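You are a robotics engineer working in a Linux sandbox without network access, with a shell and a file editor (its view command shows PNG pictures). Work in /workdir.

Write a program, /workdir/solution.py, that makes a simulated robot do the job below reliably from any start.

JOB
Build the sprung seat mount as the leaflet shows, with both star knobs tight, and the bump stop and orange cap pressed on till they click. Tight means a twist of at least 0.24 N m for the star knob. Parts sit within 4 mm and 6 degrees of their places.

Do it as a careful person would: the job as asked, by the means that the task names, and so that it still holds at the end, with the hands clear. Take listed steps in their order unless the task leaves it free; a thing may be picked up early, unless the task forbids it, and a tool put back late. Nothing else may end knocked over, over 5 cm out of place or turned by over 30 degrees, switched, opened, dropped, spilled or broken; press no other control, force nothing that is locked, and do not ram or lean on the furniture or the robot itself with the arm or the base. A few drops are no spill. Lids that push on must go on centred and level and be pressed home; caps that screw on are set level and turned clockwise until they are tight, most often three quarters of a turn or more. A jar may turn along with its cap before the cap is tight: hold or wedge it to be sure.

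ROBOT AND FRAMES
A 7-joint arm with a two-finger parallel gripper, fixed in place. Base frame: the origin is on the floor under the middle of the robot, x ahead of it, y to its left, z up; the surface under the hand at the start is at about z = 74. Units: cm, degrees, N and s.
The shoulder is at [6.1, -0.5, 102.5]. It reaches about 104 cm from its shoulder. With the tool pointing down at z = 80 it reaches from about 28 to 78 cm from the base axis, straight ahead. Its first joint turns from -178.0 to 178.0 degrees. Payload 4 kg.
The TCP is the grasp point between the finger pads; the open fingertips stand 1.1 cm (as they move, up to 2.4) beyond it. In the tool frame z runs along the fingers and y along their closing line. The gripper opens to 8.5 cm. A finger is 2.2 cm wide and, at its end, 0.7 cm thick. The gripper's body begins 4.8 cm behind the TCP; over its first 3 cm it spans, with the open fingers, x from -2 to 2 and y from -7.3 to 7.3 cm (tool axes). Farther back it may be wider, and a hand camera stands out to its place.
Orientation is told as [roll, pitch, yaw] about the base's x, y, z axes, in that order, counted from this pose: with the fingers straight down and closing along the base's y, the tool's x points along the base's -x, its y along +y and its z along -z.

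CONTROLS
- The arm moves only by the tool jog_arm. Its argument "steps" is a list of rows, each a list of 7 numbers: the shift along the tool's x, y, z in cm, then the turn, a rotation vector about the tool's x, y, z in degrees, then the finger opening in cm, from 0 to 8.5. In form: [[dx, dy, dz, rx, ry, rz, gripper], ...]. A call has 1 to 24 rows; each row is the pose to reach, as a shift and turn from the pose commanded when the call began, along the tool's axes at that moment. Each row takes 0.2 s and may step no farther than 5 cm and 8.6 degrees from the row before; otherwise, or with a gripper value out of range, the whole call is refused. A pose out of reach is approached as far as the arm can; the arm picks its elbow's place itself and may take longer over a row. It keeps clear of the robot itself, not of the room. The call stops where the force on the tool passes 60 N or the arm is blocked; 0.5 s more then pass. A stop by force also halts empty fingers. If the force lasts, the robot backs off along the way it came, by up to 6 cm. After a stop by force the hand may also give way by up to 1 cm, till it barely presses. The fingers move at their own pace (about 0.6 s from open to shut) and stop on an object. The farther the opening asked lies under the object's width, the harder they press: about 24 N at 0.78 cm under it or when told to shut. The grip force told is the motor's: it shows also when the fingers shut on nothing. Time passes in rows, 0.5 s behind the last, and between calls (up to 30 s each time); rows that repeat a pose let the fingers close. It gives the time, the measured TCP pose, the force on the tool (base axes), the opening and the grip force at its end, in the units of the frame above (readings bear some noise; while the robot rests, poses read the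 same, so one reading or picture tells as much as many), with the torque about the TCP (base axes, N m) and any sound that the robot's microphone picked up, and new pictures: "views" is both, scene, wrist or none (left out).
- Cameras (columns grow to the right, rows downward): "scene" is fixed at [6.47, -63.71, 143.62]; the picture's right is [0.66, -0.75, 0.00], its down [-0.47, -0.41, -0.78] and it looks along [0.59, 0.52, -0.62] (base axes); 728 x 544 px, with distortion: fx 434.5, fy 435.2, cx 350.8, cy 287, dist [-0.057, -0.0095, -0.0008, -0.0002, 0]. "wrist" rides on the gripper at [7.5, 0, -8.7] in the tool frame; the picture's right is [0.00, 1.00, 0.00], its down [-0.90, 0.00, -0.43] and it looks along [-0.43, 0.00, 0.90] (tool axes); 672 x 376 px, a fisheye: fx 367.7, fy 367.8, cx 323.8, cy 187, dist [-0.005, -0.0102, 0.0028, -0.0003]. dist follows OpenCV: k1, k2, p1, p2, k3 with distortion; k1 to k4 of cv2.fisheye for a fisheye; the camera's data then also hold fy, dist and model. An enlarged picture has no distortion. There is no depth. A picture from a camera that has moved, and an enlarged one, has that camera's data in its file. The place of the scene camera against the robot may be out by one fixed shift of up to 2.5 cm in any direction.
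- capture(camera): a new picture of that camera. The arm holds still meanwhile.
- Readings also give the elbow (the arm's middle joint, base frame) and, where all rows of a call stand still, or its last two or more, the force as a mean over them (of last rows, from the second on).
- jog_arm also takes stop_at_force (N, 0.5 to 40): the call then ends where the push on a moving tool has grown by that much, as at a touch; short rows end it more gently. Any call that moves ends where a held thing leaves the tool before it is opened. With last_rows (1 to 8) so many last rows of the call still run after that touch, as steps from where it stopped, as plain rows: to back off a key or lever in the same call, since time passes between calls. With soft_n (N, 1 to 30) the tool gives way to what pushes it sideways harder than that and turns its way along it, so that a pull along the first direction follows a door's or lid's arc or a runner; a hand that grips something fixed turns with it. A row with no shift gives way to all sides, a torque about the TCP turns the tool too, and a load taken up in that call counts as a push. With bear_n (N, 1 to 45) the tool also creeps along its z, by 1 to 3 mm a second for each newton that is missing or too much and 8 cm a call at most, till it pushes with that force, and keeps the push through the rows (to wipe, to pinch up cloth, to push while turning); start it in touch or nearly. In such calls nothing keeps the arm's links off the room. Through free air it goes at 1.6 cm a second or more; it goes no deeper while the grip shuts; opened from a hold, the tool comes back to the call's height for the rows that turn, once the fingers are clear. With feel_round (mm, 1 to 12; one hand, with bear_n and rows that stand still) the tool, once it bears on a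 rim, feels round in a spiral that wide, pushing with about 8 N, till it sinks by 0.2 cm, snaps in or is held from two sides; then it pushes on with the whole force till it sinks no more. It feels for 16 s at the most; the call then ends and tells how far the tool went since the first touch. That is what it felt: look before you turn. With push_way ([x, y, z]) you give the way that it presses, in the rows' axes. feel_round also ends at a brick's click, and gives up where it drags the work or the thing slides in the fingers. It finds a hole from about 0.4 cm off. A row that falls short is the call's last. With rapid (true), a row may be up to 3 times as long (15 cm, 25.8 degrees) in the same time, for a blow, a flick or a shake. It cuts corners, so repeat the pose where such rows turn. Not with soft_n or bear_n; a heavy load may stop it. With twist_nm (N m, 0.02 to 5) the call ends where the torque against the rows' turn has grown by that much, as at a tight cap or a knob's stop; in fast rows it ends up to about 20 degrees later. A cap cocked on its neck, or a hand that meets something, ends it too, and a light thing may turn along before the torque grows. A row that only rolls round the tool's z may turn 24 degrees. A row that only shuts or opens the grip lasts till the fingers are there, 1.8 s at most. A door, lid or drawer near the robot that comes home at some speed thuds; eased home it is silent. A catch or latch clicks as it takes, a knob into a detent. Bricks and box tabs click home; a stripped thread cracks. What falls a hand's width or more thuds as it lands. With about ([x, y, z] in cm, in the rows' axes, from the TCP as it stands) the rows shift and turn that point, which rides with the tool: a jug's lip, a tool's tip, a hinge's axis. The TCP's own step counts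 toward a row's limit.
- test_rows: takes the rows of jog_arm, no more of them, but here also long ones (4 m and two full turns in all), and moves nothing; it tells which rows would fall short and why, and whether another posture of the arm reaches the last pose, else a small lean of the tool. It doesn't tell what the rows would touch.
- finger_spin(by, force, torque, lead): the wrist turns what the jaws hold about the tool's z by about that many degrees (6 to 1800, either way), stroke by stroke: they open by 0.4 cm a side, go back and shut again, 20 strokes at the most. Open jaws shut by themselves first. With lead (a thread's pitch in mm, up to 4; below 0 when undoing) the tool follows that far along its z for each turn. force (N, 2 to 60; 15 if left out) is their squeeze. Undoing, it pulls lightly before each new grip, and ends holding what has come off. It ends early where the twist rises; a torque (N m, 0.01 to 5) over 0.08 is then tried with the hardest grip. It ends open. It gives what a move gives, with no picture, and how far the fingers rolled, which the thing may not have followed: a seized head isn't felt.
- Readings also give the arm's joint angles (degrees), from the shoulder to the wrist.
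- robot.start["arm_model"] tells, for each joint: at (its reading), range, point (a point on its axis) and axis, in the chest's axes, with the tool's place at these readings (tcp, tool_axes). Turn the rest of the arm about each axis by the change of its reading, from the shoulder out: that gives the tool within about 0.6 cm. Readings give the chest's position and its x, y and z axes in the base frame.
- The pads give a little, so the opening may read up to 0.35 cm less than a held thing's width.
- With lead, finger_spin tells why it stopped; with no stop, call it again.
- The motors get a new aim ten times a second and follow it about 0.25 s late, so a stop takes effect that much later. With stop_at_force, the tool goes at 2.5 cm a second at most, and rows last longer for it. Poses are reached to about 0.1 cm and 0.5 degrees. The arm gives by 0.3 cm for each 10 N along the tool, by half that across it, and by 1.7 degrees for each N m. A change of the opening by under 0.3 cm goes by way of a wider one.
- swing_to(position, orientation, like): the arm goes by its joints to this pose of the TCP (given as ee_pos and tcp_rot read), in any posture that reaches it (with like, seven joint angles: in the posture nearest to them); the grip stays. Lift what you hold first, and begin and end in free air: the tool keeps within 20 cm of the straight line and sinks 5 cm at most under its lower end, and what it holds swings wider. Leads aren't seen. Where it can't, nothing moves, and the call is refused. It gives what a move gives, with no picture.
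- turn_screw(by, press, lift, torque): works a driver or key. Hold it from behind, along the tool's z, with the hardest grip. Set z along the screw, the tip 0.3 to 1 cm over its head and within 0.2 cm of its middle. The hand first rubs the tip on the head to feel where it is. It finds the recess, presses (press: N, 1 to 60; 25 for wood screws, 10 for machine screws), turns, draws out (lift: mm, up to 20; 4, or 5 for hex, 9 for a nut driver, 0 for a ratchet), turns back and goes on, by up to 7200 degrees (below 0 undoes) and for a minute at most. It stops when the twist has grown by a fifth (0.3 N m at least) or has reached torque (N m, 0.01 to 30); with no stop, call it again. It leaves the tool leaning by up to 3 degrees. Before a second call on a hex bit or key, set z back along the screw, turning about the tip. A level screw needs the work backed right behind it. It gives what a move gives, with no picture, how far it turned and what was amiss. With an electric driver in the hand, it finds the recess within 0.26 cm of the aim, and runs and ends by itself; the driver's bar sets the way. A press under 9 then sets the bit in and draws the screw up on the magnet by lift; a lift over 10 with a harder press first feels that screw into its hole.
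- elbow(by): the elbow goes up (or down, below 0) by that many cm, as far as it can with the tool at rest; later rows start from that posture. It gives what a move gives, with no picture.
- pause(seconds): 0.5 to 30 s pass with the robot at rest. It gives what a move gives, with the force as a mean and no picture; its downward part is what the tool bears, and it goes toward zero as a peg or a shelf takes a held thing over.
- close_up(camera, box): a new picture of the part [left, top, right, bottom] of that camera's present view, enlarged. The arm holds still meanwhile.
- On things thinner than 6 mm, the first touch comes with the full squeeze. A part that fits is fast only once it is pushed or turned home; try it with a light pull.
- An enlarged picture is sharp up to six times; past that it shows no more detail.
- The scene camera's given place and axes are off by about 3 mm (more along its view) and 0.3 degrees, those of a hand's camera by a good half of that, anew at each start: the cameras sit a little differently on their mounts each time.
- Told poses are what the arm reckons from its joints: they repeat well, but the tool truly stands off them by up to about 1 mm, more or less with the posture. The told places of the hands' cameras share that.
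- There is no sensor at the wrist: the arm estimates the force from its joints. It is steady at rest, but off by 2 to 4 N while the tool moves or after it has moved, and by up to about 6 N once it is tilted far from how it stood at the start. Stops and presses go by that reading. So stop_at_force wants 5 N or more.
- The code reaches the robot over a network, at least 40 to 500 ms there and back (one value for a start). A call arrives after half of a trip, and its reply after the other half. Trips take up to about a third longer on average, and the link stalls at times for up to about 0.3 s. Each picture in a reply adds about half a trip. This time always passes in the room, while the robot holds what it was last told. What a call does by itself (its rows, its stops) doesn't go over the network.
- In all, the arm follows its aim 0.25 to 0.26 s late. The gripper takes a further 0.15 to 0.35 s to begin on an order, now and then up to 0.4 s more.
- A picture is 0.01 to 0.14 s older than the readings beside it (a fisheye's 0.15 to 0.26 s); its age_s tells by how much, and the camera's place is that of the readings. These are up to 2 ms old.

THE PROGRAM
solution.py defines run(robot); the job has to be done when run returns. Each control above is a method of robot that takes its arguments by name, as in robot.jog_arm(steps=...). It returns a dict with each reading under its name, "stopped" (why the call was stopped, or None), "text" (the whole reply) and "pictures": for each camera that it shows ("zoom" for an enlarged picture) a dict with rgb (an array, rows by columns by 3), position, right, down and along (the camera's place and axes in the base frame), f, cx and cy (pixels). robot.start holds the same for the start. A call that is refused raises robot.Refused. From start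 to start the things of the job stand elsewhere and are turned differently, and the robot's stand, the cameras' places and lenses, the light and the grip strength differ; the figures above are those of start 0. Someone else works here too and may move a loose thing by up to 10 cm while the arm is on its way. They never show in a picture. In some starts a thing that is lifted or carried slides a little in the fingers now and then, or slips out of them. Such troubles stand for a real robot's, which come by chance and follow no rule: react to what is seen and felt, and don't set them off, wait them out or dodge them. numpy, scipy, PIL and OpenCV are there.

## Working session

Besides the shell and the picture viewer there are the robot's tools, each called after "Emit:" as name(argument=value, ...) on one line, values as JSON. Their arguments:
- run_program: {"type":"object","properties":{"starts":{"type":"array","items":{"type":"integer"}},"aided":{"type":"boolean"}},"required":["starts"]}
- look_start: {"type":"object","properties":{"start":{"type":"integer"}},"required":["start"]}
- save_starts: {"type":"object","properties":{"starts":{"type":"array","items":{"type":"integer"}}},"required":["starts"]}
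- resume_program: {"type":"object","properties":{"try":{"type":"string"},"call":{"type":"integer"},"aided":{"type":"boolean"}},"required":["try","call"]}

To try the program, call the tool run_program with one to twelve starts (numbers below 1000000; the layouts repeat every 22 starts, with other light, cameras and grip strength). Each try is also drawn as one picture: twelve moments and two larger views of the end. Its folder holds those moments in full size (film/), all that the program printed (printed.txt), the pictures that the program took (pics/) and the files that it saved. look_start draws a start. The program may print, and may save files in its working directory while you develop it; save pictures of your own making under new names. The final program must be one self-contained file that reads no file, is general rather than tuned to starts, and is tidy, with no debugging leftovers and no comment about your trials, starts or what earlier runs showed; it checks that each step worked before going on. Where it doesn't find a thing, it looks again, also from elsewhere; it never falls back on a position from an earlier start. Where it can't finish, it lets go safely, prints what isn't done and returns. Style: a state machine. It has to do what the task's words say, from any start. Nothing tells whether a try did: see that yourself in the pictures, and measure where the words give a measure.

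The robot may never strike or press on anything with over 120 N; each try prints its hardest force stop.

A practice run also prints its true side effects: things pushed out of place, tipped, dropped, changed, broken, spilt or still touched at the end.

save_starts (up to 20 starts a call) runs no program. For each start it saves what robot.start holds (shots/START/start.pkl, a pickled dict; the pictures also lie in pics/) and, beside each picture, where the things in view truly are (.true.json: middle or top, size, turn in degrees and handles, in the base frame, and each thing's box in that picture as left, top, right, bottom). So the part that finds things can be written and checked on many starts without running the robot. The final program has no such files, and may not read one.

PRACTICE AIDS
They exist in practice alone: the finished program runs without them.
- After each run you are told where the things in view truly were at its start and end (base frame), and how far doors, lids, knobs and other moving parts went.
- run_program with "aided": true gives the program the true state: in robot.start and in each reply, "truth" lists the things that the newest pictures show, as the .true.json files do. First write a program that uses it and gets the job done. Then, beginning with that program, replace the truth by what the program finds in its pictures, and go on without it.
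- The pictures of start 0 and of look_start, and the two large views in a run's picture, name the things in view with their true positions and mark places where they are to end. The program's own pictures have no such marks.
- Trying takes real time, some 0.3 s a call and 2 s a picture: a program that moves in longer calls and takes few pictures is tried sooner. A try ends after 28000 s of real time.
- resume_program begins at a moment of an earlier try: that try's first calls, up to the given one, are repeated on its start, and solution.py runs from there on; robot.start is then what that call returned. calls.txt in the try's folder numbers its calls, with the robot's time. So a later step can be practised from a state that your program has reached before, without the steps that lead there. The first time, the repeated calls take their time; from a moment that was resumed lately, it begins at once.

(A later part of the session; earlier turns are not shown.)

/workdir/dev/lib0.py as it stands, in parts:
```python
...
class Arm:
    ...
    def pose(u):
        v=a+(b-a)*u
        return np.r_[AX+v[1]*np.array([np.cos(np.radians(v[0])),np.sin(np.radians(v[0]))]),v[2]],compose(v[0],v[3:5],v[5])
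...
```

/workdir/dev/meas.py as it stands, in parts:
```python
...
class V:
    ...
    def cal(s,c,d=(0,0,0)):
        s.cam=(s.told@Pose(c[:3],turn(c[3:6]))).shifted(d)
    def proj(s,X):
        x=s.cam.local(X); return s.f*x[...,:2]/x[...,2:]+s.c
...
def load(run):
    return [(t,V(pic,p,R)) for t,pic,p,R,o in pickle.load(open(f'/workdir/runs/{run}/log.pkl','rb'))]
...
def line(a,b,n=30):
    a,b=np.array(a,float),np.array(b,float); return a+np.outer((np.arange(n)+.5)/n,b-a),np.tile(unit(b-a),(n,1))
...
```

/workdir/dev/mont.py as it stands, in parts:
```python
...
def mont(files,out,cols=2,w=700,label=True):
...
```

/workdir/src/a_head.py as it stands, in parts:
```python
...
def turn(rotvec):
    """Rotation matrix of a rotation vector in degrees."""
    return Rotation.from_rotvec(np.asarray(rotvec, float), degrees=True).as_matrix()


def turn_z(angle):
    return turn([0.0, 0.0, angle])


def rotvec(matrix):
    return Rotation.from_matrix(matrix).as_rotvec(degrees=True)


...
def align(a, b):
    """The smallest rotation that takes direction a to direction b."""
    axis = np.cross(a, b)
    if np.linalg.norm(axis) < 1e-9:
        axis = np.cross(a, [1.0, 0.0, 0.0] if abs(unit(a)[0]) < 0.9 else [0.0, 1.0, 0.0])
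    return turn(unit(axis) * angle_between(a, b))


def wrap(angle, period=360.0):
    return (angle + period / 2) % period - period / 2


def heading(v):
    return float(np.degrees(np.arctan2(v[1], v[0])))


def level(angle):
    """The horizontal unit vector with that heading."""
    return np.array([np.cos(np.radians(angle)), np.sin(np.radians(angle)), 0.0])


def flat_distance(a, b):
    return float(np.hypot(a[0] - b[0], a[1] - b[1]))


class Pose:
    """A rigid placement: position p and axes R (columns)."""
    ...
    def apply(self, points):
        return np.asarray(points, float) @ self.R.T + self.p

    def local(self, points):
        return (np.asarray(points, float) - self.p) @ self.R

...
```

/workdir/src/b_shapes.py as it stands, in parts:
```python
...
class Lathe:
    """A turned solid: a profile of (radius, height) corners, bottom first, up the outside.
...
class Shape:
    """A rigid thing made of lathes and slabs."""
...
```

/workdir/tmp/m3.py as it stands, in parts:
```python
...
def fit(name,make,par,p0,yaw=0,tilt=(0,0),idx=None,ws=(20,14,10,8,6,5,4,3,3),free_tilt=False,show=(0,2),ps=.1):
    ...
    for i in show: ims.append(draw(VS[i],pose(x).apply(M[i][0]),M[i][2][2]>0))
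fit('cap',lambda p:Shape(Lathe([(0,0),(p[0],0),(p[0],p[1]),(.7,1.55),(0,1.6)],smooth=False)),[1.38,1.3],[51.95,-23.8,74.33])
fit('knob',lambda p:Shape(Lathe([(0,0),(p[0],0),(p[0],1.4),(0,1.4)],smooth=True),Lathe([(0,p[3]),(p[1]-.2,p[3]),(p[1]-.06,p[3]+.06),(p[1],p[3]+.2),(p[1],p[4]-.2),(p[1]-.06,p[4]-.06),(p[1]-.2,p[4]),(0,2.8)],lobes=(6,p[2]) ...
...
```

View /workdir/tmp/a.png

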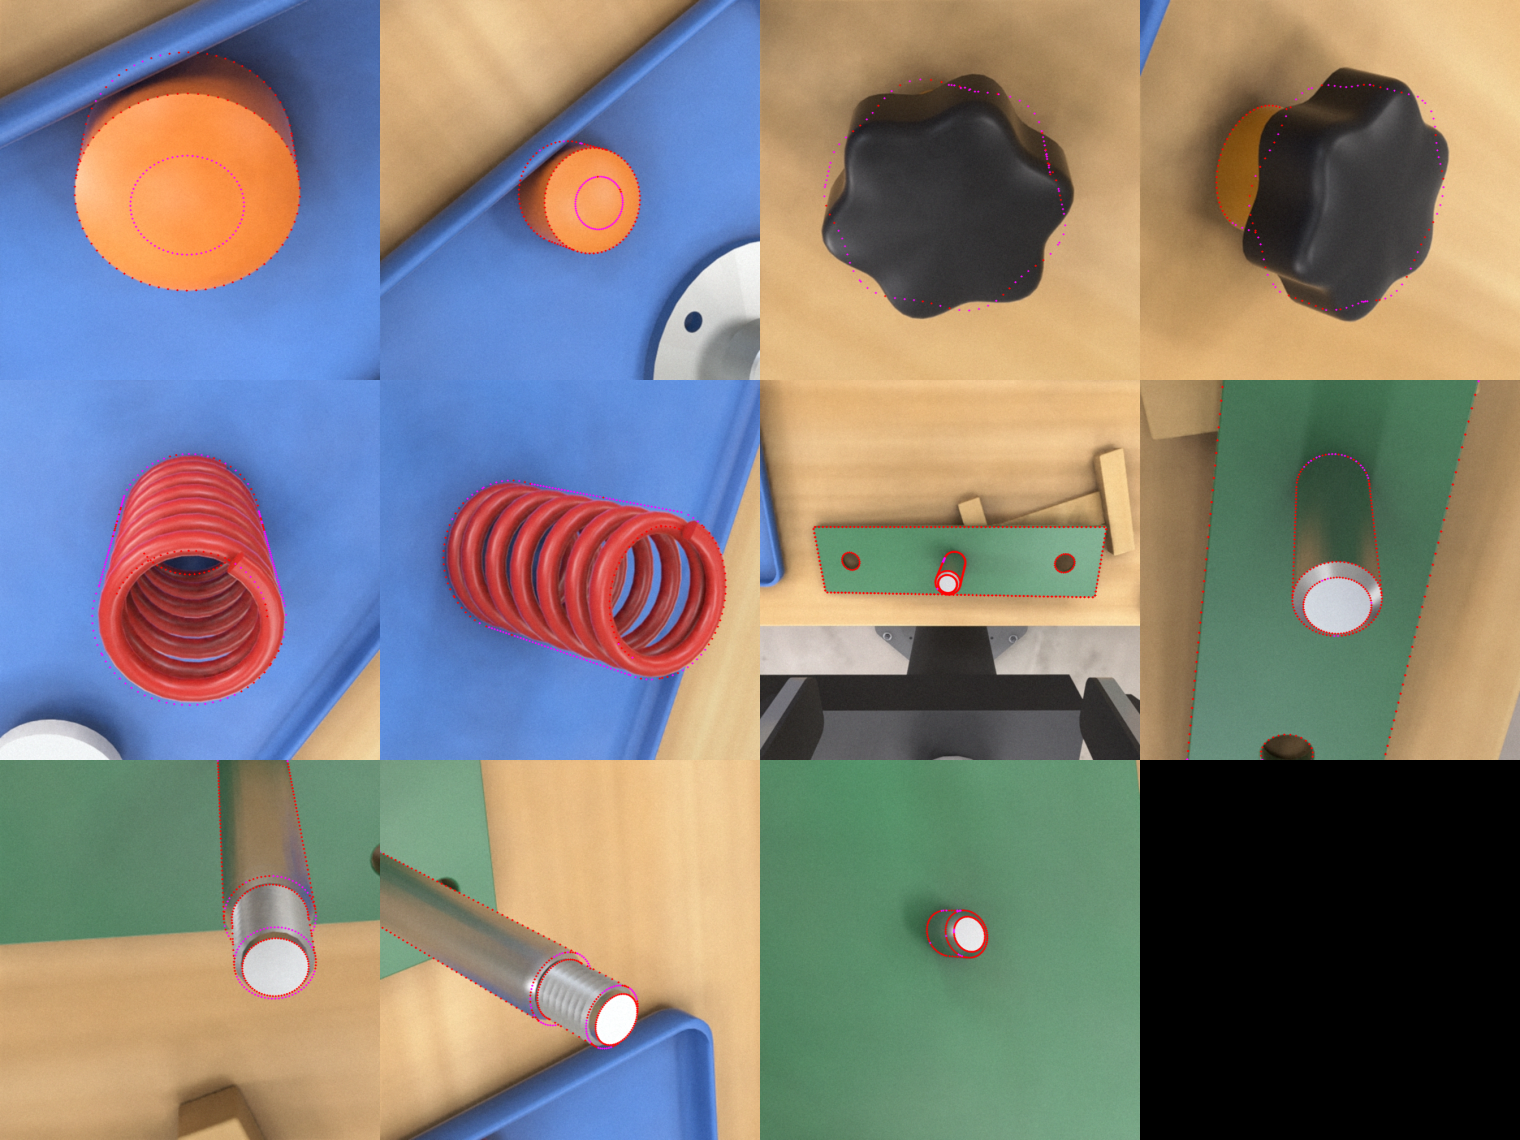

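```bash
cd /workdir; python3 - <<'EOF'
s=open('tmp/m3.py').read()
head=s[:s.index("fit('cap'")]
open('tmp/m3h.py','w').write(head)
EOF
cat > tmp/m4.py <<'EOF'
exec(open('/workdir/tmp/m3h.py').read())
fit('knob',lambda p:Shape(Lathe([(0,0),(p[0],0),(p[0],1.4),(0,1.4)],smooth=True),Lathe([(0,p[3]),(p[1]-p[5],p[3]),(p[1]-.3*p[5],p[3]+.3*p[5]),(p[1],p[3]+p[5]),(p[1],p[4]-p[5]),(p[1]-.3*p[5],p[4]-.3*p[5]),(p[1]-p[5],p[4]),(0,2.8)],lobes=(6,p[2]),smooth=True)),[1.1,1.82,.095,1.3,2.75,.2],[42.0,-52.6,73.93],yaw=138,ws=(20,20,14,10,8,6,5,4,3,3))
fit('flange',lambda p:Shape(Lathe([(.875,0),(4.2,0),(4.2,.5),(p[0],.5),(p[0],1.9),(1.5,2),(.975,2),(.875,1.9)])),[1.6],[53.71,-32.57,74.31],ws=(4,3,3,3),show=())
fit('bump',lambda p:Shape(Lathe([(0,0),(1.8,0),(1.8,1.8),(p[0],p[1]),(p[2],p[3]),(1.55,2.8),(1.1,3.2),(1.1,3.7),(p[4],3.9),(p[5],4),(0,4)])),[1.4,2.15,1.55,2.5,.98,.75],[62.13,3.08,73.93],ws=(4,3,3,3,3),show=(1,2))
mont(ims,'tmp/b.png',4,380)
L4=load('004_start0')
VS=[v for t,v in L4 if t=='hand']
k=728/700
# fingertip outer-end middles and other hand picks (montage px, panel-relative)
picks=[(0,[0,4.95,1.1],(372,848-391)),(1,[-1.1,4.95,1.1],None)]
def boxes(w):
    return [([-1.1,s*w/2,-2.7],[1.1,s*(w/2+.7),1.1]) for s in(1,-1)]+[([-2,s*2,-8.6],[2,s*7.3,-2.7]) for s in (1,-1)]+[([-2,-4,-7.8],[2,4,-4.8]),([-6.3,-1.8,-10.8],[-3.7,1.8,-5.6]),([6.3,-1.6,-12],[10.3,1.6,-8.0]),([-4.3,-4.3,-16],[4.3,4.3,-9]),([3,-4.5,-18],[8.5,4.5,-14.5])]
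out=[]
for v in VS:
    im=cv2.resize(v.rgb[:,:,::-1],None,fx=2,fy=2,interpolation=cv2.INTER_CUBIC); im=np.uint8(255*(im/255.)**.6)
    v.cal(np.zeros(6),[0,0,0])
    for lo,hi in boxes(8.5):
        C=np.array([[x,y,z] for x in(lo[0],hi[0]) for y in(lo[1],hi[1]) for z in(lo[2],hi[2])])
        uv=(v.proj(v.tool.apply(C))*2+.5).astype(int)
        for i in range(8):
            for b in(1,2,4):
                if not i&b: cv2.line(im,tuple(map(int,uv[i])),tuple(map(int,uv[i|b])),(0,255,0),1,cv2.LINE_AA)
    out.append(im[150:1000,330:1150])
mont(out,'tmp/a.png',3,560)
EOF
python3 tmp/m4.py
```

```text
knob [ 4.1950e+01 -5.2650e+01  7.3930e+01  0.0000e+00  1.0000e-02  1.3739e+02] [1.112 1.814 0.098 1.31  2.594 0.118] 0.041
flange [ 5.368e+01 -3.256e+01  7.433e+01 -2.000e-02  5.000e-02  5.200e-01] [1.602] 0.066
bump [6.213e+01 3.080e+00 7.393e+01 0.000e+00 1.000e-02 3.870e+00] [1.371 2.127 1.511 2.462 0.991 0.82 ] 0.066
```

View /workdir/tmp/a.png

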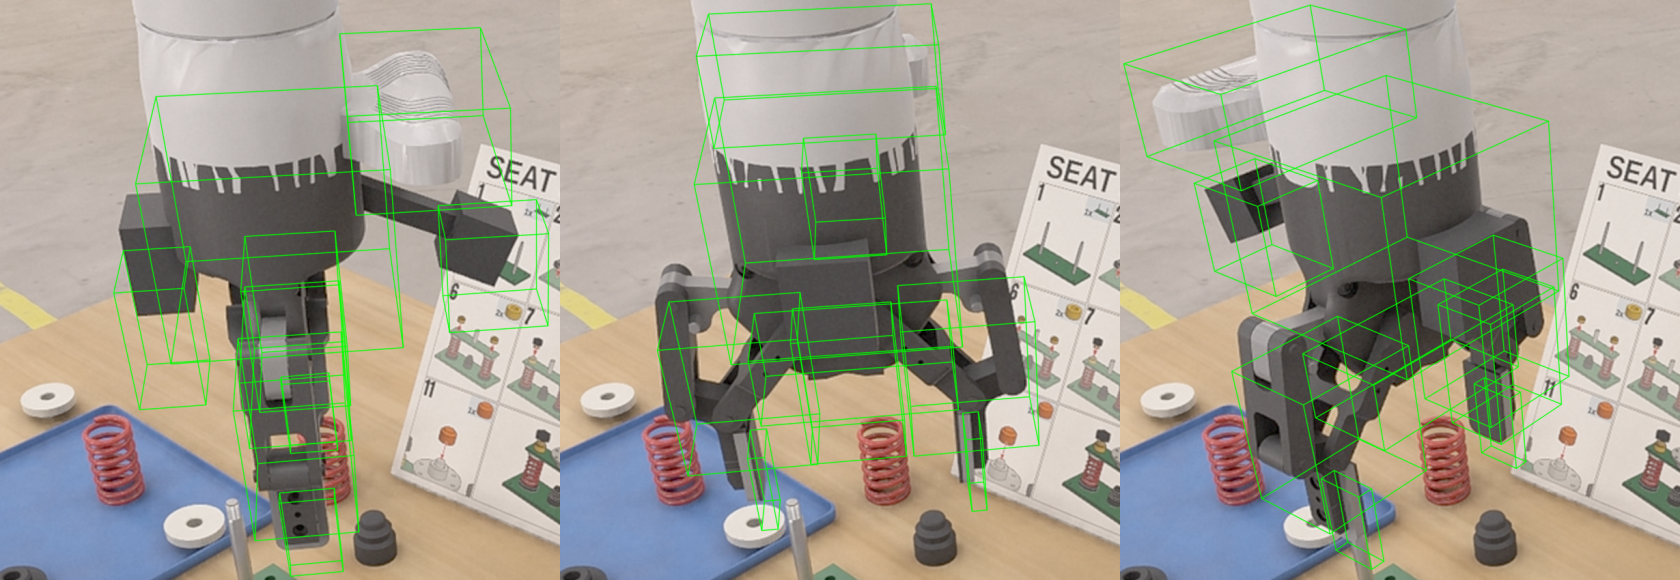

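View /workdir/tmp/b.png

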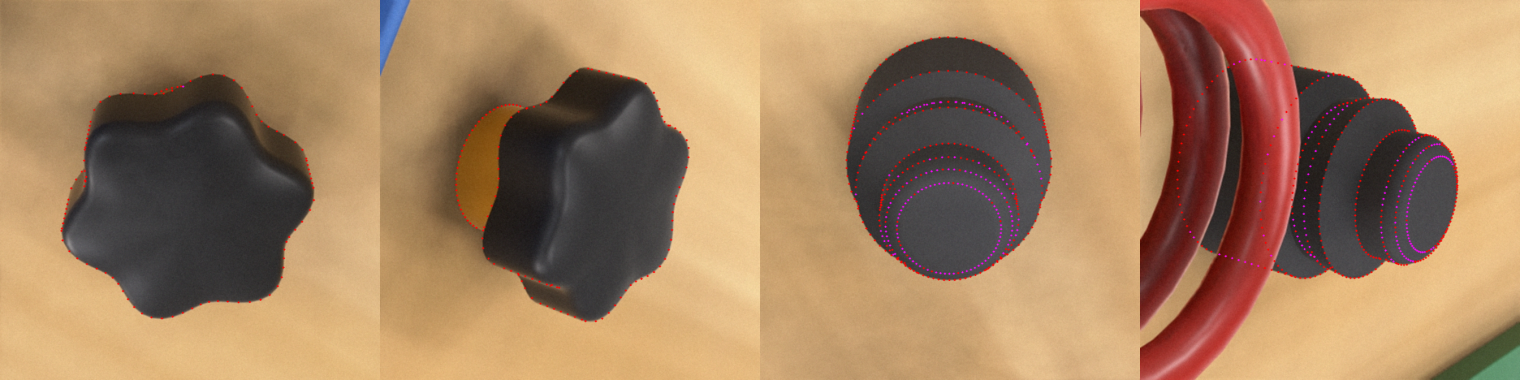

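```bash
cd /workdir; cat > src/e_arm.py <<'EOF'


# ----------------------------------------------------------------------------- arm

SHOULDER = np.array([6.0, 0.0, 102.5])
UPPER_ARM, FOREARM, HAND_LENGTH = 42.1, 31.45, 30.95
TOOL_DOWN = np.diag([-1.0, 1.0, -1.0])
FULL_OPENING = 8.5


def azimuth(p):
    return heading(p - SHOULDER)


def reach_of(p):
    return flat_distance(p, SHOULDER)


def around(bearing, reach, z):
    return np.r_[SHOULDER[:2], z] + reach * level(bearing)


def tool_axes(bearing, lean, twist):
    """Tool axes from a lean (about the radial and the tangential axis) and a twist.

    With no twist the camera stands on the side away from the robot.
    """
    return turn_z(bearing) @ turn([lean[0], lean[1], 0.0]) @ turn_z(twist + 180) @ TOOL_DOWN


def tool_coordinates(pose):
    """Azimuth, reach, height, the two leans and the twist of a tool pose."""
    bearing = azimuth(pose.p)
    R = turn_z(-bearing) @ pose.R
    lean = align(-UP, R[:, 2])
    twist = wrap(heading((lean.T @ R @ TOOL_DOWN)[:, 0]) - 180)
    return np.r_[bearing, reach_of(pose.p), pose.p[2], rotvec(lean)[:2], twist]


def tool_pose(c):
    return Pose(around(*c[:3]), tool_axes(c[0], c[3:5], c[5]))


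def joints_for(pose):
    """Joint angles with the elbow up, or None where the wrist is out of reach."""
    wrist = pose.p - HAND_LENGTH * pose.axis - SHOULDER
    far = np.linalg.norm(wrist)
    bend = (far ** 2 - UPPER_ARM ** 2 - FOREARM ** 2) / (2 * UPPER_ARM * FOREARM)
    if abs(bend) > 1:
        return None
    q4 = np.arccos(bend)
    q2 = np.arccos(wrist[2] / far) - np.arctan2(FOREARM * np.sin(q4), UPPER_ARM + FOREARM * bend)
    q1, q2, q4 = heading(wrist), np.degrees(q2), np.degrees(q4)
    M = (turn_z(q1) @ turn([0.0, q2 + q4, 0.0])).T @ pose.R @ turn_z(180)
    q5 = wrap(heading(M[:, 2]), 180)
    M = turn_z(-q5) @ M
    q6 = np.degrees(np.arctan2(M[0, 2], M[2, 2]))
    return np.array([q1, q2, 0.0, q4, -q5, q6, -np.degrees(np.arctan2(M[1, 0], M[1, 1]))])


def strain(pose):
    """Zero for an easy pose; over 1 it counts as out of reach."""
    q = joints_for(pose)
    if q is None:
        return 1.5 + np.linalg.norm(pose.p - HAND_LENGTH * pose.axis - SHOULDER) / 100
    return max(0.0, (42 - q[3]) / 22, (q[3] - 134) / 8, (8 - q[1]) / 12, (abs(q[5]) - 100) / 12,
               (abs(q[6]) - 125) / 32, (abs(q[4]) - 60) / 25, (abs(q[4]) - abs(q[5]) - 10) / 25)


def eased(c):
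    """The same tool coordinates, leaned inward or outward just enough to be easy to reach."""
    best = None
    for extra in sorted(range(-45, 31, 3), key=abs):
        trial = c + [0, 0, 0, 0, extra, 0]
        value = strain(tool_pose(trial * [1, 1, 1, 1, 1, 0]))
        if best is None or value < best[0]:
            best = value, trial
        if value < 0.35:
            break
    return best[1]
EOF
cat > tmp/t1.py <<'EOF'
for f in ('a_head','e_arm'): exec(open(f'/workdir/src/{f}.py').read())
import pickle
for s in (1,4,9,14):
    d=pickle.load(open(f'/workdir/shots/{s}/start.pkl','rb'))
    P=Pose(d['ee_pos'],Rotation.from_euler('xyz',d['tcp_rot'],degrees=True).as_matrix()@TOOL_DOWN)
    print(d['joint angles'],joints_for(P).round(1),tool_coordinates(P).round(1),strain(P))
for r in (20,24,28,35,50,66,70,74,80,89):
    print(r,[(z,eased(np.array([0,r,z,0,0,0.]))[4],round(float(strain(tool_pose(eased(np.array([0,r,z,0,0,0.]))))),2)) for z in (76,85,97)])
print(joints_for(tool_pose([0,48,112.5,0,-25,0])))
print(joints_for(tool_pose([azimuth(np.array([35.05,27.41,0])),reach_of([35.05,27.41]),81.7,-50,0,0])))
EOF
python3 tmp/t1.py | sed 's/np.float64//g'
```

```text
[63.9, 19.4, -5.6, 90.4, 2.0, 70.3, 110.1] [ 68.2  19.1   0.   90.6  -0.   70.2 111.9] [ 6.820e+01  4.340e+01  1.007e+02  0.000e+00 -1.000e-01  1.118e+02] 0.0
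[61.9, 20.5, -6.5, 93.9, 2.6, 65.7, 111.1] [6.670e+01 2.020e+01 0.000e+00 9.410e+01 1.000e-01 6.550e+01 1.134e+02] [ 6.670e+01  4.330e+01  9.810e+01 -1.000e-01 -1.000e-01  1.134e+02] 0.0
[92.8, 21.4, -0.8, 81.7, 0.2, 76.9, 86.5] [93.5 21.3  0.  81.8 -0.1 76.7 86.6] [ 9.350e+01  4.600e+01  1.036e+02  1.000e-01 -1.000e-01  8.650e+01] 0.0
[86.5, 19.8, -1.3, 81.7, 0.4, 78.4, 92.2] [87.7 19.8  0.  81.8 -0.  78.3 92.4] [ 87.7  45.1 104.8   0.    0.   92.4] 0.0
20 [(76, (18.0), 0.15), (85, (12.0), 0.23), (97, (18.0), 0.24)]
24 [(76, (9.0), 0.28), (85, (3.0), 0.33), (97, (12.0), 0.21)]
28 [(76, (3.0), 0.1), (85, (0.0), 0.0), (97, (3.0), 0.34)]
35 [(76, (0.0), 0.0), (85, (0.0), 0.0), (97, (0.0), 0.0)]
50 [(76, (0.0), 0.0), (85, (0.0), 0.0), (97, (0.0), 0.0)]
66 [(76, (0.0), 0.0), (85, (0.0), 0.0), (97, (-3.0), 0.09)]
70 [(76, (0.0), 0.3), (85, (-3.0), 0.19), (97, (-9.0), 0.22)]
74 [(76, (-9.0), 0.11), (85, (-12.0), 0.0), (97, (-18.0), 0.0)]
80 [(76, (-21.0), 0.04), (85, (-21.0), 0.23), (97, (-27.0), 0.16)]
89 [(76, (-39.0), 0.17), (85, (-39.0), 0.23), (97, (-45.0), 0.06)]
[ 0.          5.0569688   0.         92.04052576 -0.         57.90250544
 -0.        ]
[ 74.03023709  49.87983443   0.         103.17039183  45.83129062
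  66.68630145 -64.88947552]
```

```bash
cd /workdir; cat > dev/arm1.py <<'EOF'
import pickle
class Arm:
    def __init__(self, robot):
        self.robot=robot; self.read(robot.start); self.grip=self.opening; self.log=[]
    def read(self, reply):
        self.reply=reply
        self.pose=Pose(reply['ee_pos'],Rotation.from_euler('xyz',reply['tcp_rot'],degrees=True).as_matrix()@TOOL_DOWN)
        self.joints=np.array(reply['joint angles']); self.opening=reply['opening']; return reply
    def send(self, poses, **options):
        rows=[[*map(float,self.pose.local(q.p)),*map(float,rotvec(self.pose.R.T@q.R)),float(self.grip)] for q in poses]
        return self.read(self.robot.jog_arm(steps=rows,**options))
    def travel(self, goal, hold=0):
        a,b=tool_coordinates(self.pose),tool_coordinates(goal)
        a[5]=self.joints[6]+wrap(a[5]-self.joints[6])
        for n in range(1,200):
            P=[tool_pose(a+(b-a)*k/n) for k in range(n+1)]
            if all(np.linalg.norm(x.p-y.p)<4.7 and np.linalg.norm(rotvec(x.R.T@y.R))<8.2 for x,y in zip(P,P[1:])): break
        P=P[1:]+[goal]*hold
        for i in range(0,len(P),20): self.send(P[i:i+20])
        return self.reply
    def line(self, goal, step=4.5, hold=0, **options):
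        t=rotvec(goal.R@self.pose.R.T); d=goal.p-self.pose.p
        n=max(1,int(np.ceil(max(np.linalg.norm(d)/step,np.linalg.norm(t)/8))))
        return self.send([Pose(self.pose.p+d*k/n,turn(t*k/n)@self.pose.R) for k in range(1,n+1)]+[goal]*hold,**options)
    def swing(self, goal):
        rpy=Rotation.from_matrix(goal.R@TOOL_DOWN).as_euler('xyz',degrees=True)
        return self.read(self.robot.swing_to(position=goal.p.tolist(),orientation=rpy.tolist(),like=joints_for(goal).tolist()))
    def say(s,tag=''):
        d=s.reply
        print(tag,'t',d.get('t'),'p',d['ee_pos'],d['tcp_rot'],'q',np.round(s.joints).astype(int).tolist(),'F',d.get('contact_force'),'T',d.get('wrist_torque'),'op',d.get('opening'),d.get('grasp_force'),'stop',d['stopped'],[l for l in d['text'].split('\n') if l.split(':')[0] not in ('t','ee_pos','tcp_rot','contact_force','wrist_torque','opening','grasp_force','joint angles','elbow','chest position','chest axes')])
    def zoom(s,box,cam='wrist',tag=''):
        pic=s.robot.close_up(camera=cam,box=[int(x) for x in box])['pictures']['zoom']
        s.log.append((tag,pic,s.pose.p.copy(),s.pose.R.copy(),s.opening)); return pic
    def cap(s,cam='wrist',tag=''):
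        pic=s.robot.capture(camera=cam)['pictures'][cam]
        s.log.append((tag,pic,s.pose.p.copy(),s.pose.R.copy(),s.opening)); return pic
    def shoot(s,X,rad,tag=''):
        v=s.pose.local(X)-[7.5,0,-8.7]
        x,y,z=v[1],v@[-.9026,0,-.4305],v@[-.4305,0,.9026]
        r=np.hypot(x,y); th=np.arctan2(r,z); uv=np.array([323.8+367.7*th*x/r,187+367.7*th*y/r]); h=max(367.7*rad/np.linalg.norm(v),56)
        return s.zoom([max(0,uv[0]-h),max(0,uv[1]-h),min(672,uv[0]+h),min(376,uv[1]+h)],tag=tag)
    def save(s): pickle.dump(s.log,open('log.pkl','wb'))
EOF
cat src/a_head.py src/e_arm.py dev/arm1.py > solution.py; cat >> solution.py <<'EOF'
def run(robot):
    a=Arm(robot)
    a.line(Pose([*a.pose.p[:2],108],a.pose.R))
    B=[90,62,33,4,-25,-54]
    if azimuth(a.pose.p)<18: B=B[::-1]
    a.swing(tool_pose([B[0],49,111,0,-24,0])); a.say('swing')
    for b in B:
        a.travel(tool_pose([b,49,111,0,-24,0]),hold=1)
        a.zoom([74,0,574,376],tag='survey')
    a.say('end')
    sc=robot.start['pictures']['scene']['position']
    if sc[0]>35 and sc[1]>0 and sc[2]<130:
        a.travel(tool_pose([0,45,115,0,0,0])); a.travel(tool_pose([10,45,118,80,0,0])); a.cap(tag='boom'); a.say('boom')
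    a.save()
EOF
```

```text
(no output)
```

Emit:
run_program(starts=[1,3,4,7,8,15])

```text
start 1: the program crashed; ended at 0 s after 1 calls; force stops 0; side effects: none; picture: runs/006_start1/film.png
truly, at the start (base frame, cm): mount base middle [52.0, 34.6, 80.1], turned 0.0 degrees; spring seat middle [23.9, 40.3, 75.3], turned 133.0 degrees; coil spring middle [25.5, 65.2, 77.9], turned 35.0 degrees; guide bush middle [17.7, 56.7, 75.3], turned 180.0 degrees; rebound buffer middle [51.1, 6.5, 75.1], turned 137.0 degrees; spring seat middle [5.6, 49.9, 75.3], turned -29.0 degrees; coil spring middle [30.5, 37.1, 77.5], turned -131.0 degrees; guide bush middle [10.5, 36.5, 74.9], turned 88.0 degrees; rebound buffer middle [73.4, -13.4, 74.7], turned -81.0 degrees; bridge plate middle [27.7, 18.3, 77.4], turned 142.0 degrees; bearing race middle [43.9, 12.7, 74.4], turned 117.0 degrees; ball cage middle [61.5, 7.2, 74.8], turned -86.0 degrees; seat flange middle [71.3, 20.4, 75.4], turned -178.0 degrees; star knob middle [57.9, -3.7, 75.5], turned 161.0 degrees; star knob middle [73.1, 5.0, 75.8], turned 46.0 degrees; bump stop middle [27.3, 46.4, 76.4], turned -169.0 degrees
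truly, at the end (base frame, cm): mount base middle [52.0, 34.6, 80.1], turned 0.0 degrees; spring seat middle [23.9, 40.3, 75.3], turned 133.0 degrees; coil spring middle [25.5, 65.2, 77.9], turned 35.0 degrees; guide bush middle [17.7, 56.7, 75.3], turned 180.0 degrees; rebound buffer middle [51.1, 6.5, 75.1], turned 137.0 degrees; spring seat middle [5.6, 49.9, 75.3], turned -29.0 degrees; coil spring middle [30.5, 37.1, 77.5], turned -131.0 degrees; guide bush middle [10.5, 36.5, 74.9], turned 88.0 degrees; rebound buffer middle [73.4, -13.4, 74.7], turned -81.0 degrees; bridge plate middle [27.7, 18.3, 77.4], turned 142.0 degrees; bearing race middle [43.9, 12.7, 74.4], turned 117.0 degrees; ball cage middle [61.5, 7.2, 74.8], turned -86.0 degrees; seat flange middle [71.3, 20.4, 75.4], turned -178.0 degrees; star knob middle [57.9, -3.7, 75.5], turned 161.0 degrees; star knob middle [73.1, 5.0, 75.8], turned 46.0 degrees; bump stop middle [27.3, 46.4, 76.4], turned -169.0 degrees
Traceback (most recent call last):
  File "solution.py", line 220, in run
    a.line(Pose([*a.pose.p[:2],108],a.pose.R))
    ~~~~~~^^^^^^^^^^^^^^^^^^^^^^^^^^^^^^^^^^^^
  File "solution.py", line 199, in line
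    return self.send([Pose(self.pose.p+d*k/n,turn(t*k/n)@self.pose.R) for k in range(1,n+1)]+[goal]*hold,**options)
           ~~~~~~~~~^^^^^^^^^^^^^^^^^^^^^^^^^^^^^^^^^^^^^^^^^^^^^^^^^^^^^^^^^^^^^^^^^^^^^^^^^^^^^^^^^^^^^^^^^^^^^^^
  File "solution.py", line 186, in send
    return self.read(self.robot.jog_arm(steps=rows,**options))
                     ~~~~~~~~~~~~~~~~~~^^^^^^^^^^^^^^^^^^^^^^
Refused: 8.52 is not a number from 0 to 8.5

start 3: the program crashed; ended at 0 s after 1 calls; force stops 0; side effects: none; picture: runs/006_start3/film.png
truly, at the start (base frame, cm): mount base middle [56.0, 24.8, 80.1], turned -39.0 degrees; spring seat middle [56.6, 42.4, 74.9], turned 138.0 degrees; coil spring middle [40.8, 46.2, 77.9], turned 89.0 degrees; guide bush middle [36.4, 38.6, 75.3], turned -147.0 degrees; rebound buffer middle [82.7, -2.3, 75.1], turned 70.0 degrees; spring seat middle [27.4, 42.8, 75.3], turned -177.0 degrees; coil spring middle [31.8, 22.0, 77.5], turned 125.0 degrees; guide bush middle [37.6, 59.7, 75.3], turned -99.0 degrees; rebound buffer middle [88.8, -8.0, 74.7], turned -53.0 degrees; bridge plate middle [44.7, 19.7, 78.0], turned 138.0 degrees; bearing race middle [54.7, 9.4, 74.4], turned 1.0 degrees; ball cage middle [74.1, -1.5, 74.8], turned -94.0 degrees; seat flange middle [77.4, 15.6, 75.4], turned -161.0 degrees; star knob middle [68.9, 7.0, 75.8], turned -64.0 degrees; star knob middle [78.3, -7.4, 75.8], turned 102.0 degrees; bump stop middle [64.9, 39.5, 76.0], turned -131.0 degrees
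truly, at the end (base frame, cm): mount base middle [56.0, 24.8, 80.1], turned -39.0 degrees; spring seat middle [56.6, 42.4, 74.9], turned 138.0 degrees; coil spring middle [40.8, 46.2, 77.9], turned 89.0 degrees; guide bush middle [36.4, 38.6, 75.3], turned -147.0 degrees; rebound buffer middle [82.7, -2.3, 75.1], turned 70.0 degrees; spring seat middle [27.4, 42.8, 75.3], turned -177.0 degrees; coil spring middle [31.8, 22.0, 77.5], turned 125.0 degrees; guide bush middle [37.6, 59.7, 75.3], turned -99.0 degrees; rebound buffer middle [88.8, -8.0, 74.7], turned -53.0 degrees; bridge plate middle [44.7, 19.7, 78.0], turned 138.0 degrees; bearing race middle [54.7, 9.4, 74.4], turned 1.0 degrees; ball cage middle [74.1, -1.5, 74.8], turned -94.0 degrees; seat flange middle [77.4, 15.6, 75.4], turned -161.0 degrees; star knob middle [68.9, 7.0, 75.8], turned -64.0 degrees; star knob middle [78.3, -7.4, 75.8], turned 102.0 degrees; bump stop middle [64.9, 39.5, 76.0], turned -131.0 degrees
Traceback (most recent call last):
  File "solution.py", line 220, in run
    a.line(Pose([*a.pose.p[:2],108],a.pose.R))
    ~~~~~~^^^^^^^^^^^^^^^^^^^^^^^^^^^^^^^^^^^^
  File "solution.py", line 199, in line
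    return self.send([Pose(self.pose.p+d*k/n,turn(t*k/n)@self.pose.R) for k in range(1,n+1)]+[goal]*hold,**options)
           ~~~~~~~~~^^^^^^^^^^^^^^^^^^^^^^^^^^^^^^^^^^^^^^^^^^^^^^^^^^^^^^^^^^^^^^^^^^^^^^^^^^^^^^^^^^^^^^^^^^^^^^^
  File "solution.py", line 186, in send
    return self.read(self.robot.jog_arm(steps=rows,**options))
                     ~~~~~~~~~~~~~~~~~~^^^^^^^^^^^^^^^^^^^^^^
Refused: 8.53 is not a number from 0 to 8.5

start 4: the program crashed; ended at 0 s after 1 calls; force stops 0; side effects: none; picture: runs/006_start4/film.png
truly, at the start (base frame, cm): mount base middle [52.3, 26.8, 80.1], turned -40.0 degrees; spring seat middle [14.6, 54.9, 74.9], turned 33.0 degrees; coil spring middle [40.4, 63.7, 77.5], turned -65.0 degrees; guide bush middle [26.3, 18.2, 74.9], turned -60.0 degrees; rebound buffer middle [75.4, 2.4, 75.1], turned 134.0 degrees; spring seat middle [25.9, 37.6, 75.3], turned -50.0 degrees; coil spring middle [56.6, 45.1, 77.5], turned 134.0 degrees; guide bush middle [34.3, 48.7, 75.3], turned 79.0 degrees; rebound buffer middle [68.5, -11.8, 75.1], turned 30.0 degrees; bridge plate middle [44.6, 17.9, 78.0], turned 135.0 degrees; bearing race middle [81.2, -16.3, 74.4], turned -11.0 degrees; ball cage middle [78.1, 21.6, 74.4], turned 169.0 degrees; seat flange middle [68.3, 7.2, 75.4], turned 67.0 degrees; star knob middle [80.3, 5.1, 75.8], turned -119.0 degrees; star knob middle [59.8, -12.2, 75.5], turned 35.0 degrees; bump stop middle [45.1, 55.7, 76.0], turned -30.0 degrees
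truly, at the end (base frame, cm): mount base middle [52.3, 26.8, 80.1], turned -40.0 degrees; spring seat middle [14.6, 54.9, 74.9], turned 33.0 degrees; coil spring middle [40.4, 63.7, 77.5], turned -65.0 degrees; guide bush middle [26.3, 18.2, 74.9], turned -60.0 degrees; rebound buffer middle [75.4, 2.4, 75.1], turned 134.0 degrees; spring seat middle [25.9, 37.6, 75.3], turned -50.0 degrees; coil spring middle [56.6, 45.1, 77.5], turned 134.0 degrees; guide bush middle [34.3, 48.7, 75.3], turned 79.0 degrees; rebound buffer middle [68.5, -11.8, 75.1], turned 30.0 degrees; bridge plate middle [44.6, 17.9, 78.0], turned 135.0 degrees; bearing race middle [81.2, -16.3, 74.4], turned -11.0 degrees; ball cage middle [78.1, 21.6, 74.4], turned 169.0 degrees; seat flange middle [68.3, 7.2, 75.4], turned 67.0 degrees; star knob middle [80.3, 5.1, 75.8], turned -119.0 degrees; star knob middle [59.8, -12.2, 75.5], turned 35.0 degrees; bump stop middle [45.1, 55.7, 76.0], turned -30.0 degrees
Traceback (most recent call last):
  File "solution.py", line 220, in run
    a.line(Pose([*a.pose.p[:2],108],a.pose.R))
    ~~~~~~^^^^^^^^^^^^^^^^^^^^^^^^^^^^^^^^^^^^
  File "solution.py", line 199, in line
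    return self.send([Pose(self.pose.p+d*k/n,turn(t*k/n)@self.pose.R) for k in range(1,n+1)]+[goal]*hold,**options)
           ~~~~~~~~~^^^^^^^^^^^^^^^^^^^^^^^^^^^^^^^^^^^^^^^^^^^^^^^^^^^^^^^^^^^^^^^^^^^^^^^^^^^^^^^^^^^^^^^^^^^^^^^
  File "solution.py", line 186, in send
    return self.read(self.robot.jog_arm(steps=rows,**options))
                     ~~~~~~~~~~~~~~~~~~^^^^^^^^^^^^^^^^^^^^^^
Refused: 8.53 is not a number from 0 to 8.5

start 7: the program crashed; ended at 0 s after 1 calls; force stops 0; side effects: none; picture: runs/006_start7/film.png
truly, at the start (base frame, cm): mount base middle [57.2, 33.9, 80.1], turned -42.0 degrees; spring seat middle [31.2, 39.3, 75.3], turned -42.0 degrees; coil spring middle [59.9, 69.9, 77.5], turned 91.0 degrees; guide bush middle [36.4, 58.7, 75.3], turned 25.0 degrees; rebound buffer middle [95.2, 4.8, 74.7], turned -162.0 degrees; spring seat middle [33.7, 49.5, 75.3], turned 0.0 degrees; coil spring middle [14.9, 58.6, 77.5], turned -31.0 degrees; guide bush middle [48.2, 53.9, 75.3], turned -70.0 degrees; rebound buffer middle [68.2, 37.2, 74.7], turned -105.0 degrees; bridge plate middle [44.2, 23.5, 78.0], turned -43.0 degrees; bearing race middle [64.9, 15.4, 74.8], turned -46.0 degrees; ball cage middle [68.2, 2.1, 74.8], turned 37.0 degrees; seat flange middle [81.0, 18.9, 75.4], turned 92.0 degrees; star knob middle [55.5, 14.2, 75.4], turned 54.0 degrees; star knob middle [62.9, -2.7, 75.4], turned 26.0 degrees; bump stop middle [61.3, 43.7, 76.0], turned -34.0 degrees
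truly, at the end (base frame, cm): mount base middle [57.2, 33.9, 80.1], turned -42.0 degrees; spring seat middle [31.2, 39.3, 75.3], turned -42.0 degrees; coil spring middle [59.9, 69.9, 77.5], turned 91.0 degrees; guide bush middle [36.4, 58.7, 75.3], turned 25.0 degrees; rebound buffer middle [95.2, 4.8, 74.7], turned -162.0 degrees; spring seat middle [33.7, 49.5, 75.3], turned 0.0 degrees; coil spring middle [14.9, 58.6, 77.5], turned -31.0 degrees; guide bush middle [48.2, 53.9, 75.3], turned -70.0 degrees; rebound buffer middle [68.2, 37.2, 74.7], turned -105.0 degrees; bridge plate middle [44.2, 23.5, 78.0], turned -43.0 degrees; bearing race middle [64.9, 15.4, 74.8], turned -46.0 degrees; ball cage middle [68.2, 2.1, 74.8], turned 37.0 degrees; seat flange middle [81.0, 18.9, 75.4], turned 92.0 degrees; star knob middle [55.5, 14.2, 75.4], turned 54.0 degrees; star knob middle [62.9, -2.7, 75.4], turned 26.0 degrees; bump stop middle [61.3, 43.7, 76.0], turned -34.0 degrees
Traceback (most recent call last):
  File "solution.py", line 220, in run
    a.line(Pose([*a.pose.p[:2],108],a.pose.R))
    ~~~~~~^^^^^^^^^^^^^^^^^^^^^^^^^^^^^^^^^^^^
  File "solution.py", line 199, in line
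    return self.send([Pose(self.pose.p+d*k/n,turn(t*k/n)@self.pose.R) for k in range(1,n+1)]+[goal]*hold,**options)
           ~~~~~~~~~^^^^^^^^^^^^^^^^^^^^^^^^^^^^^^^^^^^^^^^^^^^^^^^^^^^^^^^^^^^^^^^^^^^^^^^^^^^^^^^^^^^^^^^^^^^^^^^
  File "solution.py", line 186, in send
    return self.read(self.robot.jog_arm(steps=rows,**options))
                     ~~~~~~~~~~~~~~~~~~^^^^^^^^^^^^^^^^^^^^^^
Refused: 8.53 is not a number from 0 to 8.5

start 8: the program crashed; ended at 0 s after 1 calls; force stops 0; side effects: none; picture: runs/006_start8/film.png
truly, at the start (base frame, cm): mount base middle [51.9, 32.7, 80.1], turned -177.0 degrees; spring seat middle [33.6, 39.7, 75.3], turned -111.0 degrees; coil spring middle [10.1, 42.6, 77.9], turned -48.0 degrees; guide bush middle [20.3, 26.6, 75.1], turned 141.0 degrees; rebound buffer middle [60.6, -3.4, 75.1], turned -104.0 degrees; spring seat middle [18.4, 66.4, 74.9], turned 62.0 degrees; coil spring middle [20.6, 49.5, 77.9], turned 173.0 degrees; guide bush middle [40.5, 68.4, 74.9], turned -86.0 degrees; rebound buffer middle [63.9, -9.1, 75.1], turned 137.0 degrees; bridge plate middle [31.6, 16.3, 77.4], turned -57.0 degrees; bearing race middle [57.7, -11.6, 74.4], turned 155.0 degrees; ball cage middle [88.2, -0.7, 74.4], turned 21.0 degrees; seat flange middle [71.3, 6.2, 75.4], turned 40.0 degrees; star knob middle [88.5, 9.4, 75.4], turned 57.0 degrees; star knob middle [56.4, 14.3, 75.4], turned -57.0 degrees; bump stop middle [35.7, 51.8, 76.4], turned 42.0 degrees
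truly, at the end (base frame, cm): mount base middle [51.9, 32.7, 80.1], turned -177.0 degrees; spring seat middle [33.6, 39.7, 75.3], turned -111.0 degrees; coil spring middle [10.1, 42.6, 77.9], turned -48.0 degrees; guide bush middle [20.3, 26.6, 75.1], turned 141.0 degrees; rebound buffer middle [60.6, -3.4, 75.1], turned -104.0 degrees; spring seat middle [18.4, 66.4, 74.9], turned 62.0 degrees; coil spring middle [20.6, 49.5, 77.9], turned 173.0 degrees; guide bush middle [40.5, 68.4, 74.9], turned -86.0 degrees; rebound buffer middle [63.9, -9.1, 75.1], turned 137.0 degrees; bridge plate middle [31.6, 16.3, 77.4], turned -57.0 degrees; bearing race middle [57.7, -11.6, 74.4], turned 155.0 degrees; ball cage middle [88.2, -0.7, 74.4], turned 21.0 degrees; seat flange middle [71.3, 6.2, 75.4], turned 40.0 degrees; star knob middle [88.5, 9.4, 75.4], turned 57.0 degrees; star knob middle [56.4, 14.3, 75.4], turned -57.0 degrees; bump stop middle [35.7, 51.8, 76.4], turned 42.0 degrees
Traceback (most recent call last):
  File "solution.py", line 220, in run
    a.line(Pose([*a.pose.p[:2],108],a.pose.R))
    ~~~~~~^^^^^^^^^^^^^^^^^^^^^^^^^^^^^^^^^^^^
  File "solution.py", line 199, in line
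    return self.send([Pose(self.pose.p+d*k/n,turn(t*k/n)@self.pose.R) for k in range(1,n+1)]+[goal]*hold,**options)
           ~~~~~~~~~^^^^^^^^^^^^^^^^^^^^^^^^^^^^^^^^^^^^^^^^^^^^^^^^^^^^^^^^^^^^^^^^^^^^^^^^^^^^^^^^^^^^^^^^^^^^^^^
  File "solution.py", line 186, in send
    return self.read(self.robot.jog_arm(steps=rows,**options))
                     ~~~~~~~~~~~~~~~~~~^^^^^^^^^^^^^^^^^^^^^^
Refused: 8.51 is not a number from 0 to 8.5

start 15: the program crashed; ended at 0 s after 1 calls; force stops 0; side effects: none; picture: runs/006_start15/film.png
truly, at the start (base frame, cm): mount base middle [54.1, -4.6, 80.1], turned 178.0 degrees; spring seat middle [52.8, 32.3, 75.3], turned -171.0 degrees; coil spring middle [65.1, 21.2, 77.5], turned -84.0 degrees; guide bush middle [29.8, 14.9, 75.3], turned -165.0 degrees; rebound buffer middle [36.6, -45.9, 75.1], turned -159.0 degrees; spring seat middle [44.0, 24.1, 75.3], turned 91.0 degrees; coil spring middle [49.2, 6.0, 77.5], turned 14.0 degrees; guide bush middle [43.3, 39.8, 74.9], turned -72.0 degrees; rebound buffer middle [25.8, -27.8, 74.7], turned -130.0 degrees; bridge plate middle [31.9, -8.4, 77.7], turned -98.0 degrees; bearing race middle [55.0, -27.2, 74.8], turned -73.0 degrees; ball cage middle [33.9, -11.0, 74.5], turned -162.0 degrees; seat flange middle [53.6, -40.9, 75.4], turned 97.0 degrees; star knob middle [48.3, -16.5, 75.4], turned -157.0 degrees; star knob middle [58.8, -54.8, 75.4], turned -106.0 degrees; bump stop middle [36.1, 12.7, 76.4], turned -86.0 degrees
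truly, at the end (base frame, cm): mount base middle [54.1, -4.6, 80.1], turned 178.0 degrees; spring seat middle [52.8, 32.3, 75.3], turned -171.0 degrees; coil spring middle [65.1, 21.2, 77.5], turned -84.0 degrees; guide bush middle [29.8, 14.9, 75.3], turned -165.0 degrees; rebound buffer middle [36.6, -45.9, 75.1], turned -159.0 degrees; spring seat middle [44.0, 24.1, 75.3], turned 91.0 degrees; coil spring middle [49.2, 6.0, 77.5], turned 14.0 degrees; guide bush middle [43.3, 39.8, 74.9], turned -72.0 degrees; rebound buffer middle [25.8, -27.8, 74.7], turned -130.0 degrees; bridge plate middle [31.9, -8.4, 77.7], turned -98.0 degrees; bearing race middle [55.0, -27.2, 74.8], turned -73.0 degrees; ball cage middle [33.9, -11.0, 74.5], turned -162.0 degrees; seat flange middle [53.6, -40.9, 75.4], turned 97.0 degrees; star knob middle [48.3, -16.5, 75.4], turned -157.0 degrees; star knob middle [58.8, -54.8, 75.4], turned -106.0 degrees; bump stop middle [36.1, 12.7, 76.4], turned -86.0 degrees
Traceback (most recent call last):
  File "solution.py", line 220, in run
    a.line(Pose([*a.pose.p[:2],108],a.pose.R))
    ~~~~~~^^^^^^^^^^^^^^^^^^^^^^^^^^^^^^^^^^^^
  File "solution.py", line 199, in line
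    return self.send([Pose(self.pose.p+d*k/n,turn(t*k/n)@self.pose.R) for k in range(1,n+1)]+[goal]*hold,**options)
           ~~~~~~~~~^^^^^^^^^^^^^^^^^^^^^^^^^^^^^^^^^^^^^^^^^^^^^^^^^^^^^^^^^^^^^^^^^^^^^^^^^^^^^^^^^^^^^^^^^^^^^^^
  File "solution.py", line 186, in send
    return self.read(self.robot.jog_arm(steps=rows,**options))
                     ~~~~~~~~~~~~~~~~~~^^^^^^^^^^^^^^^^^^^^^^
Refused: 8.51 is not a number from 0 to 8.5
```

```bash
cd /workdir; sed -i 's/self.grip=self.opening;/self.grip=8.5;/' dev/arm1.py solution.py
```

```text
(no output)
```

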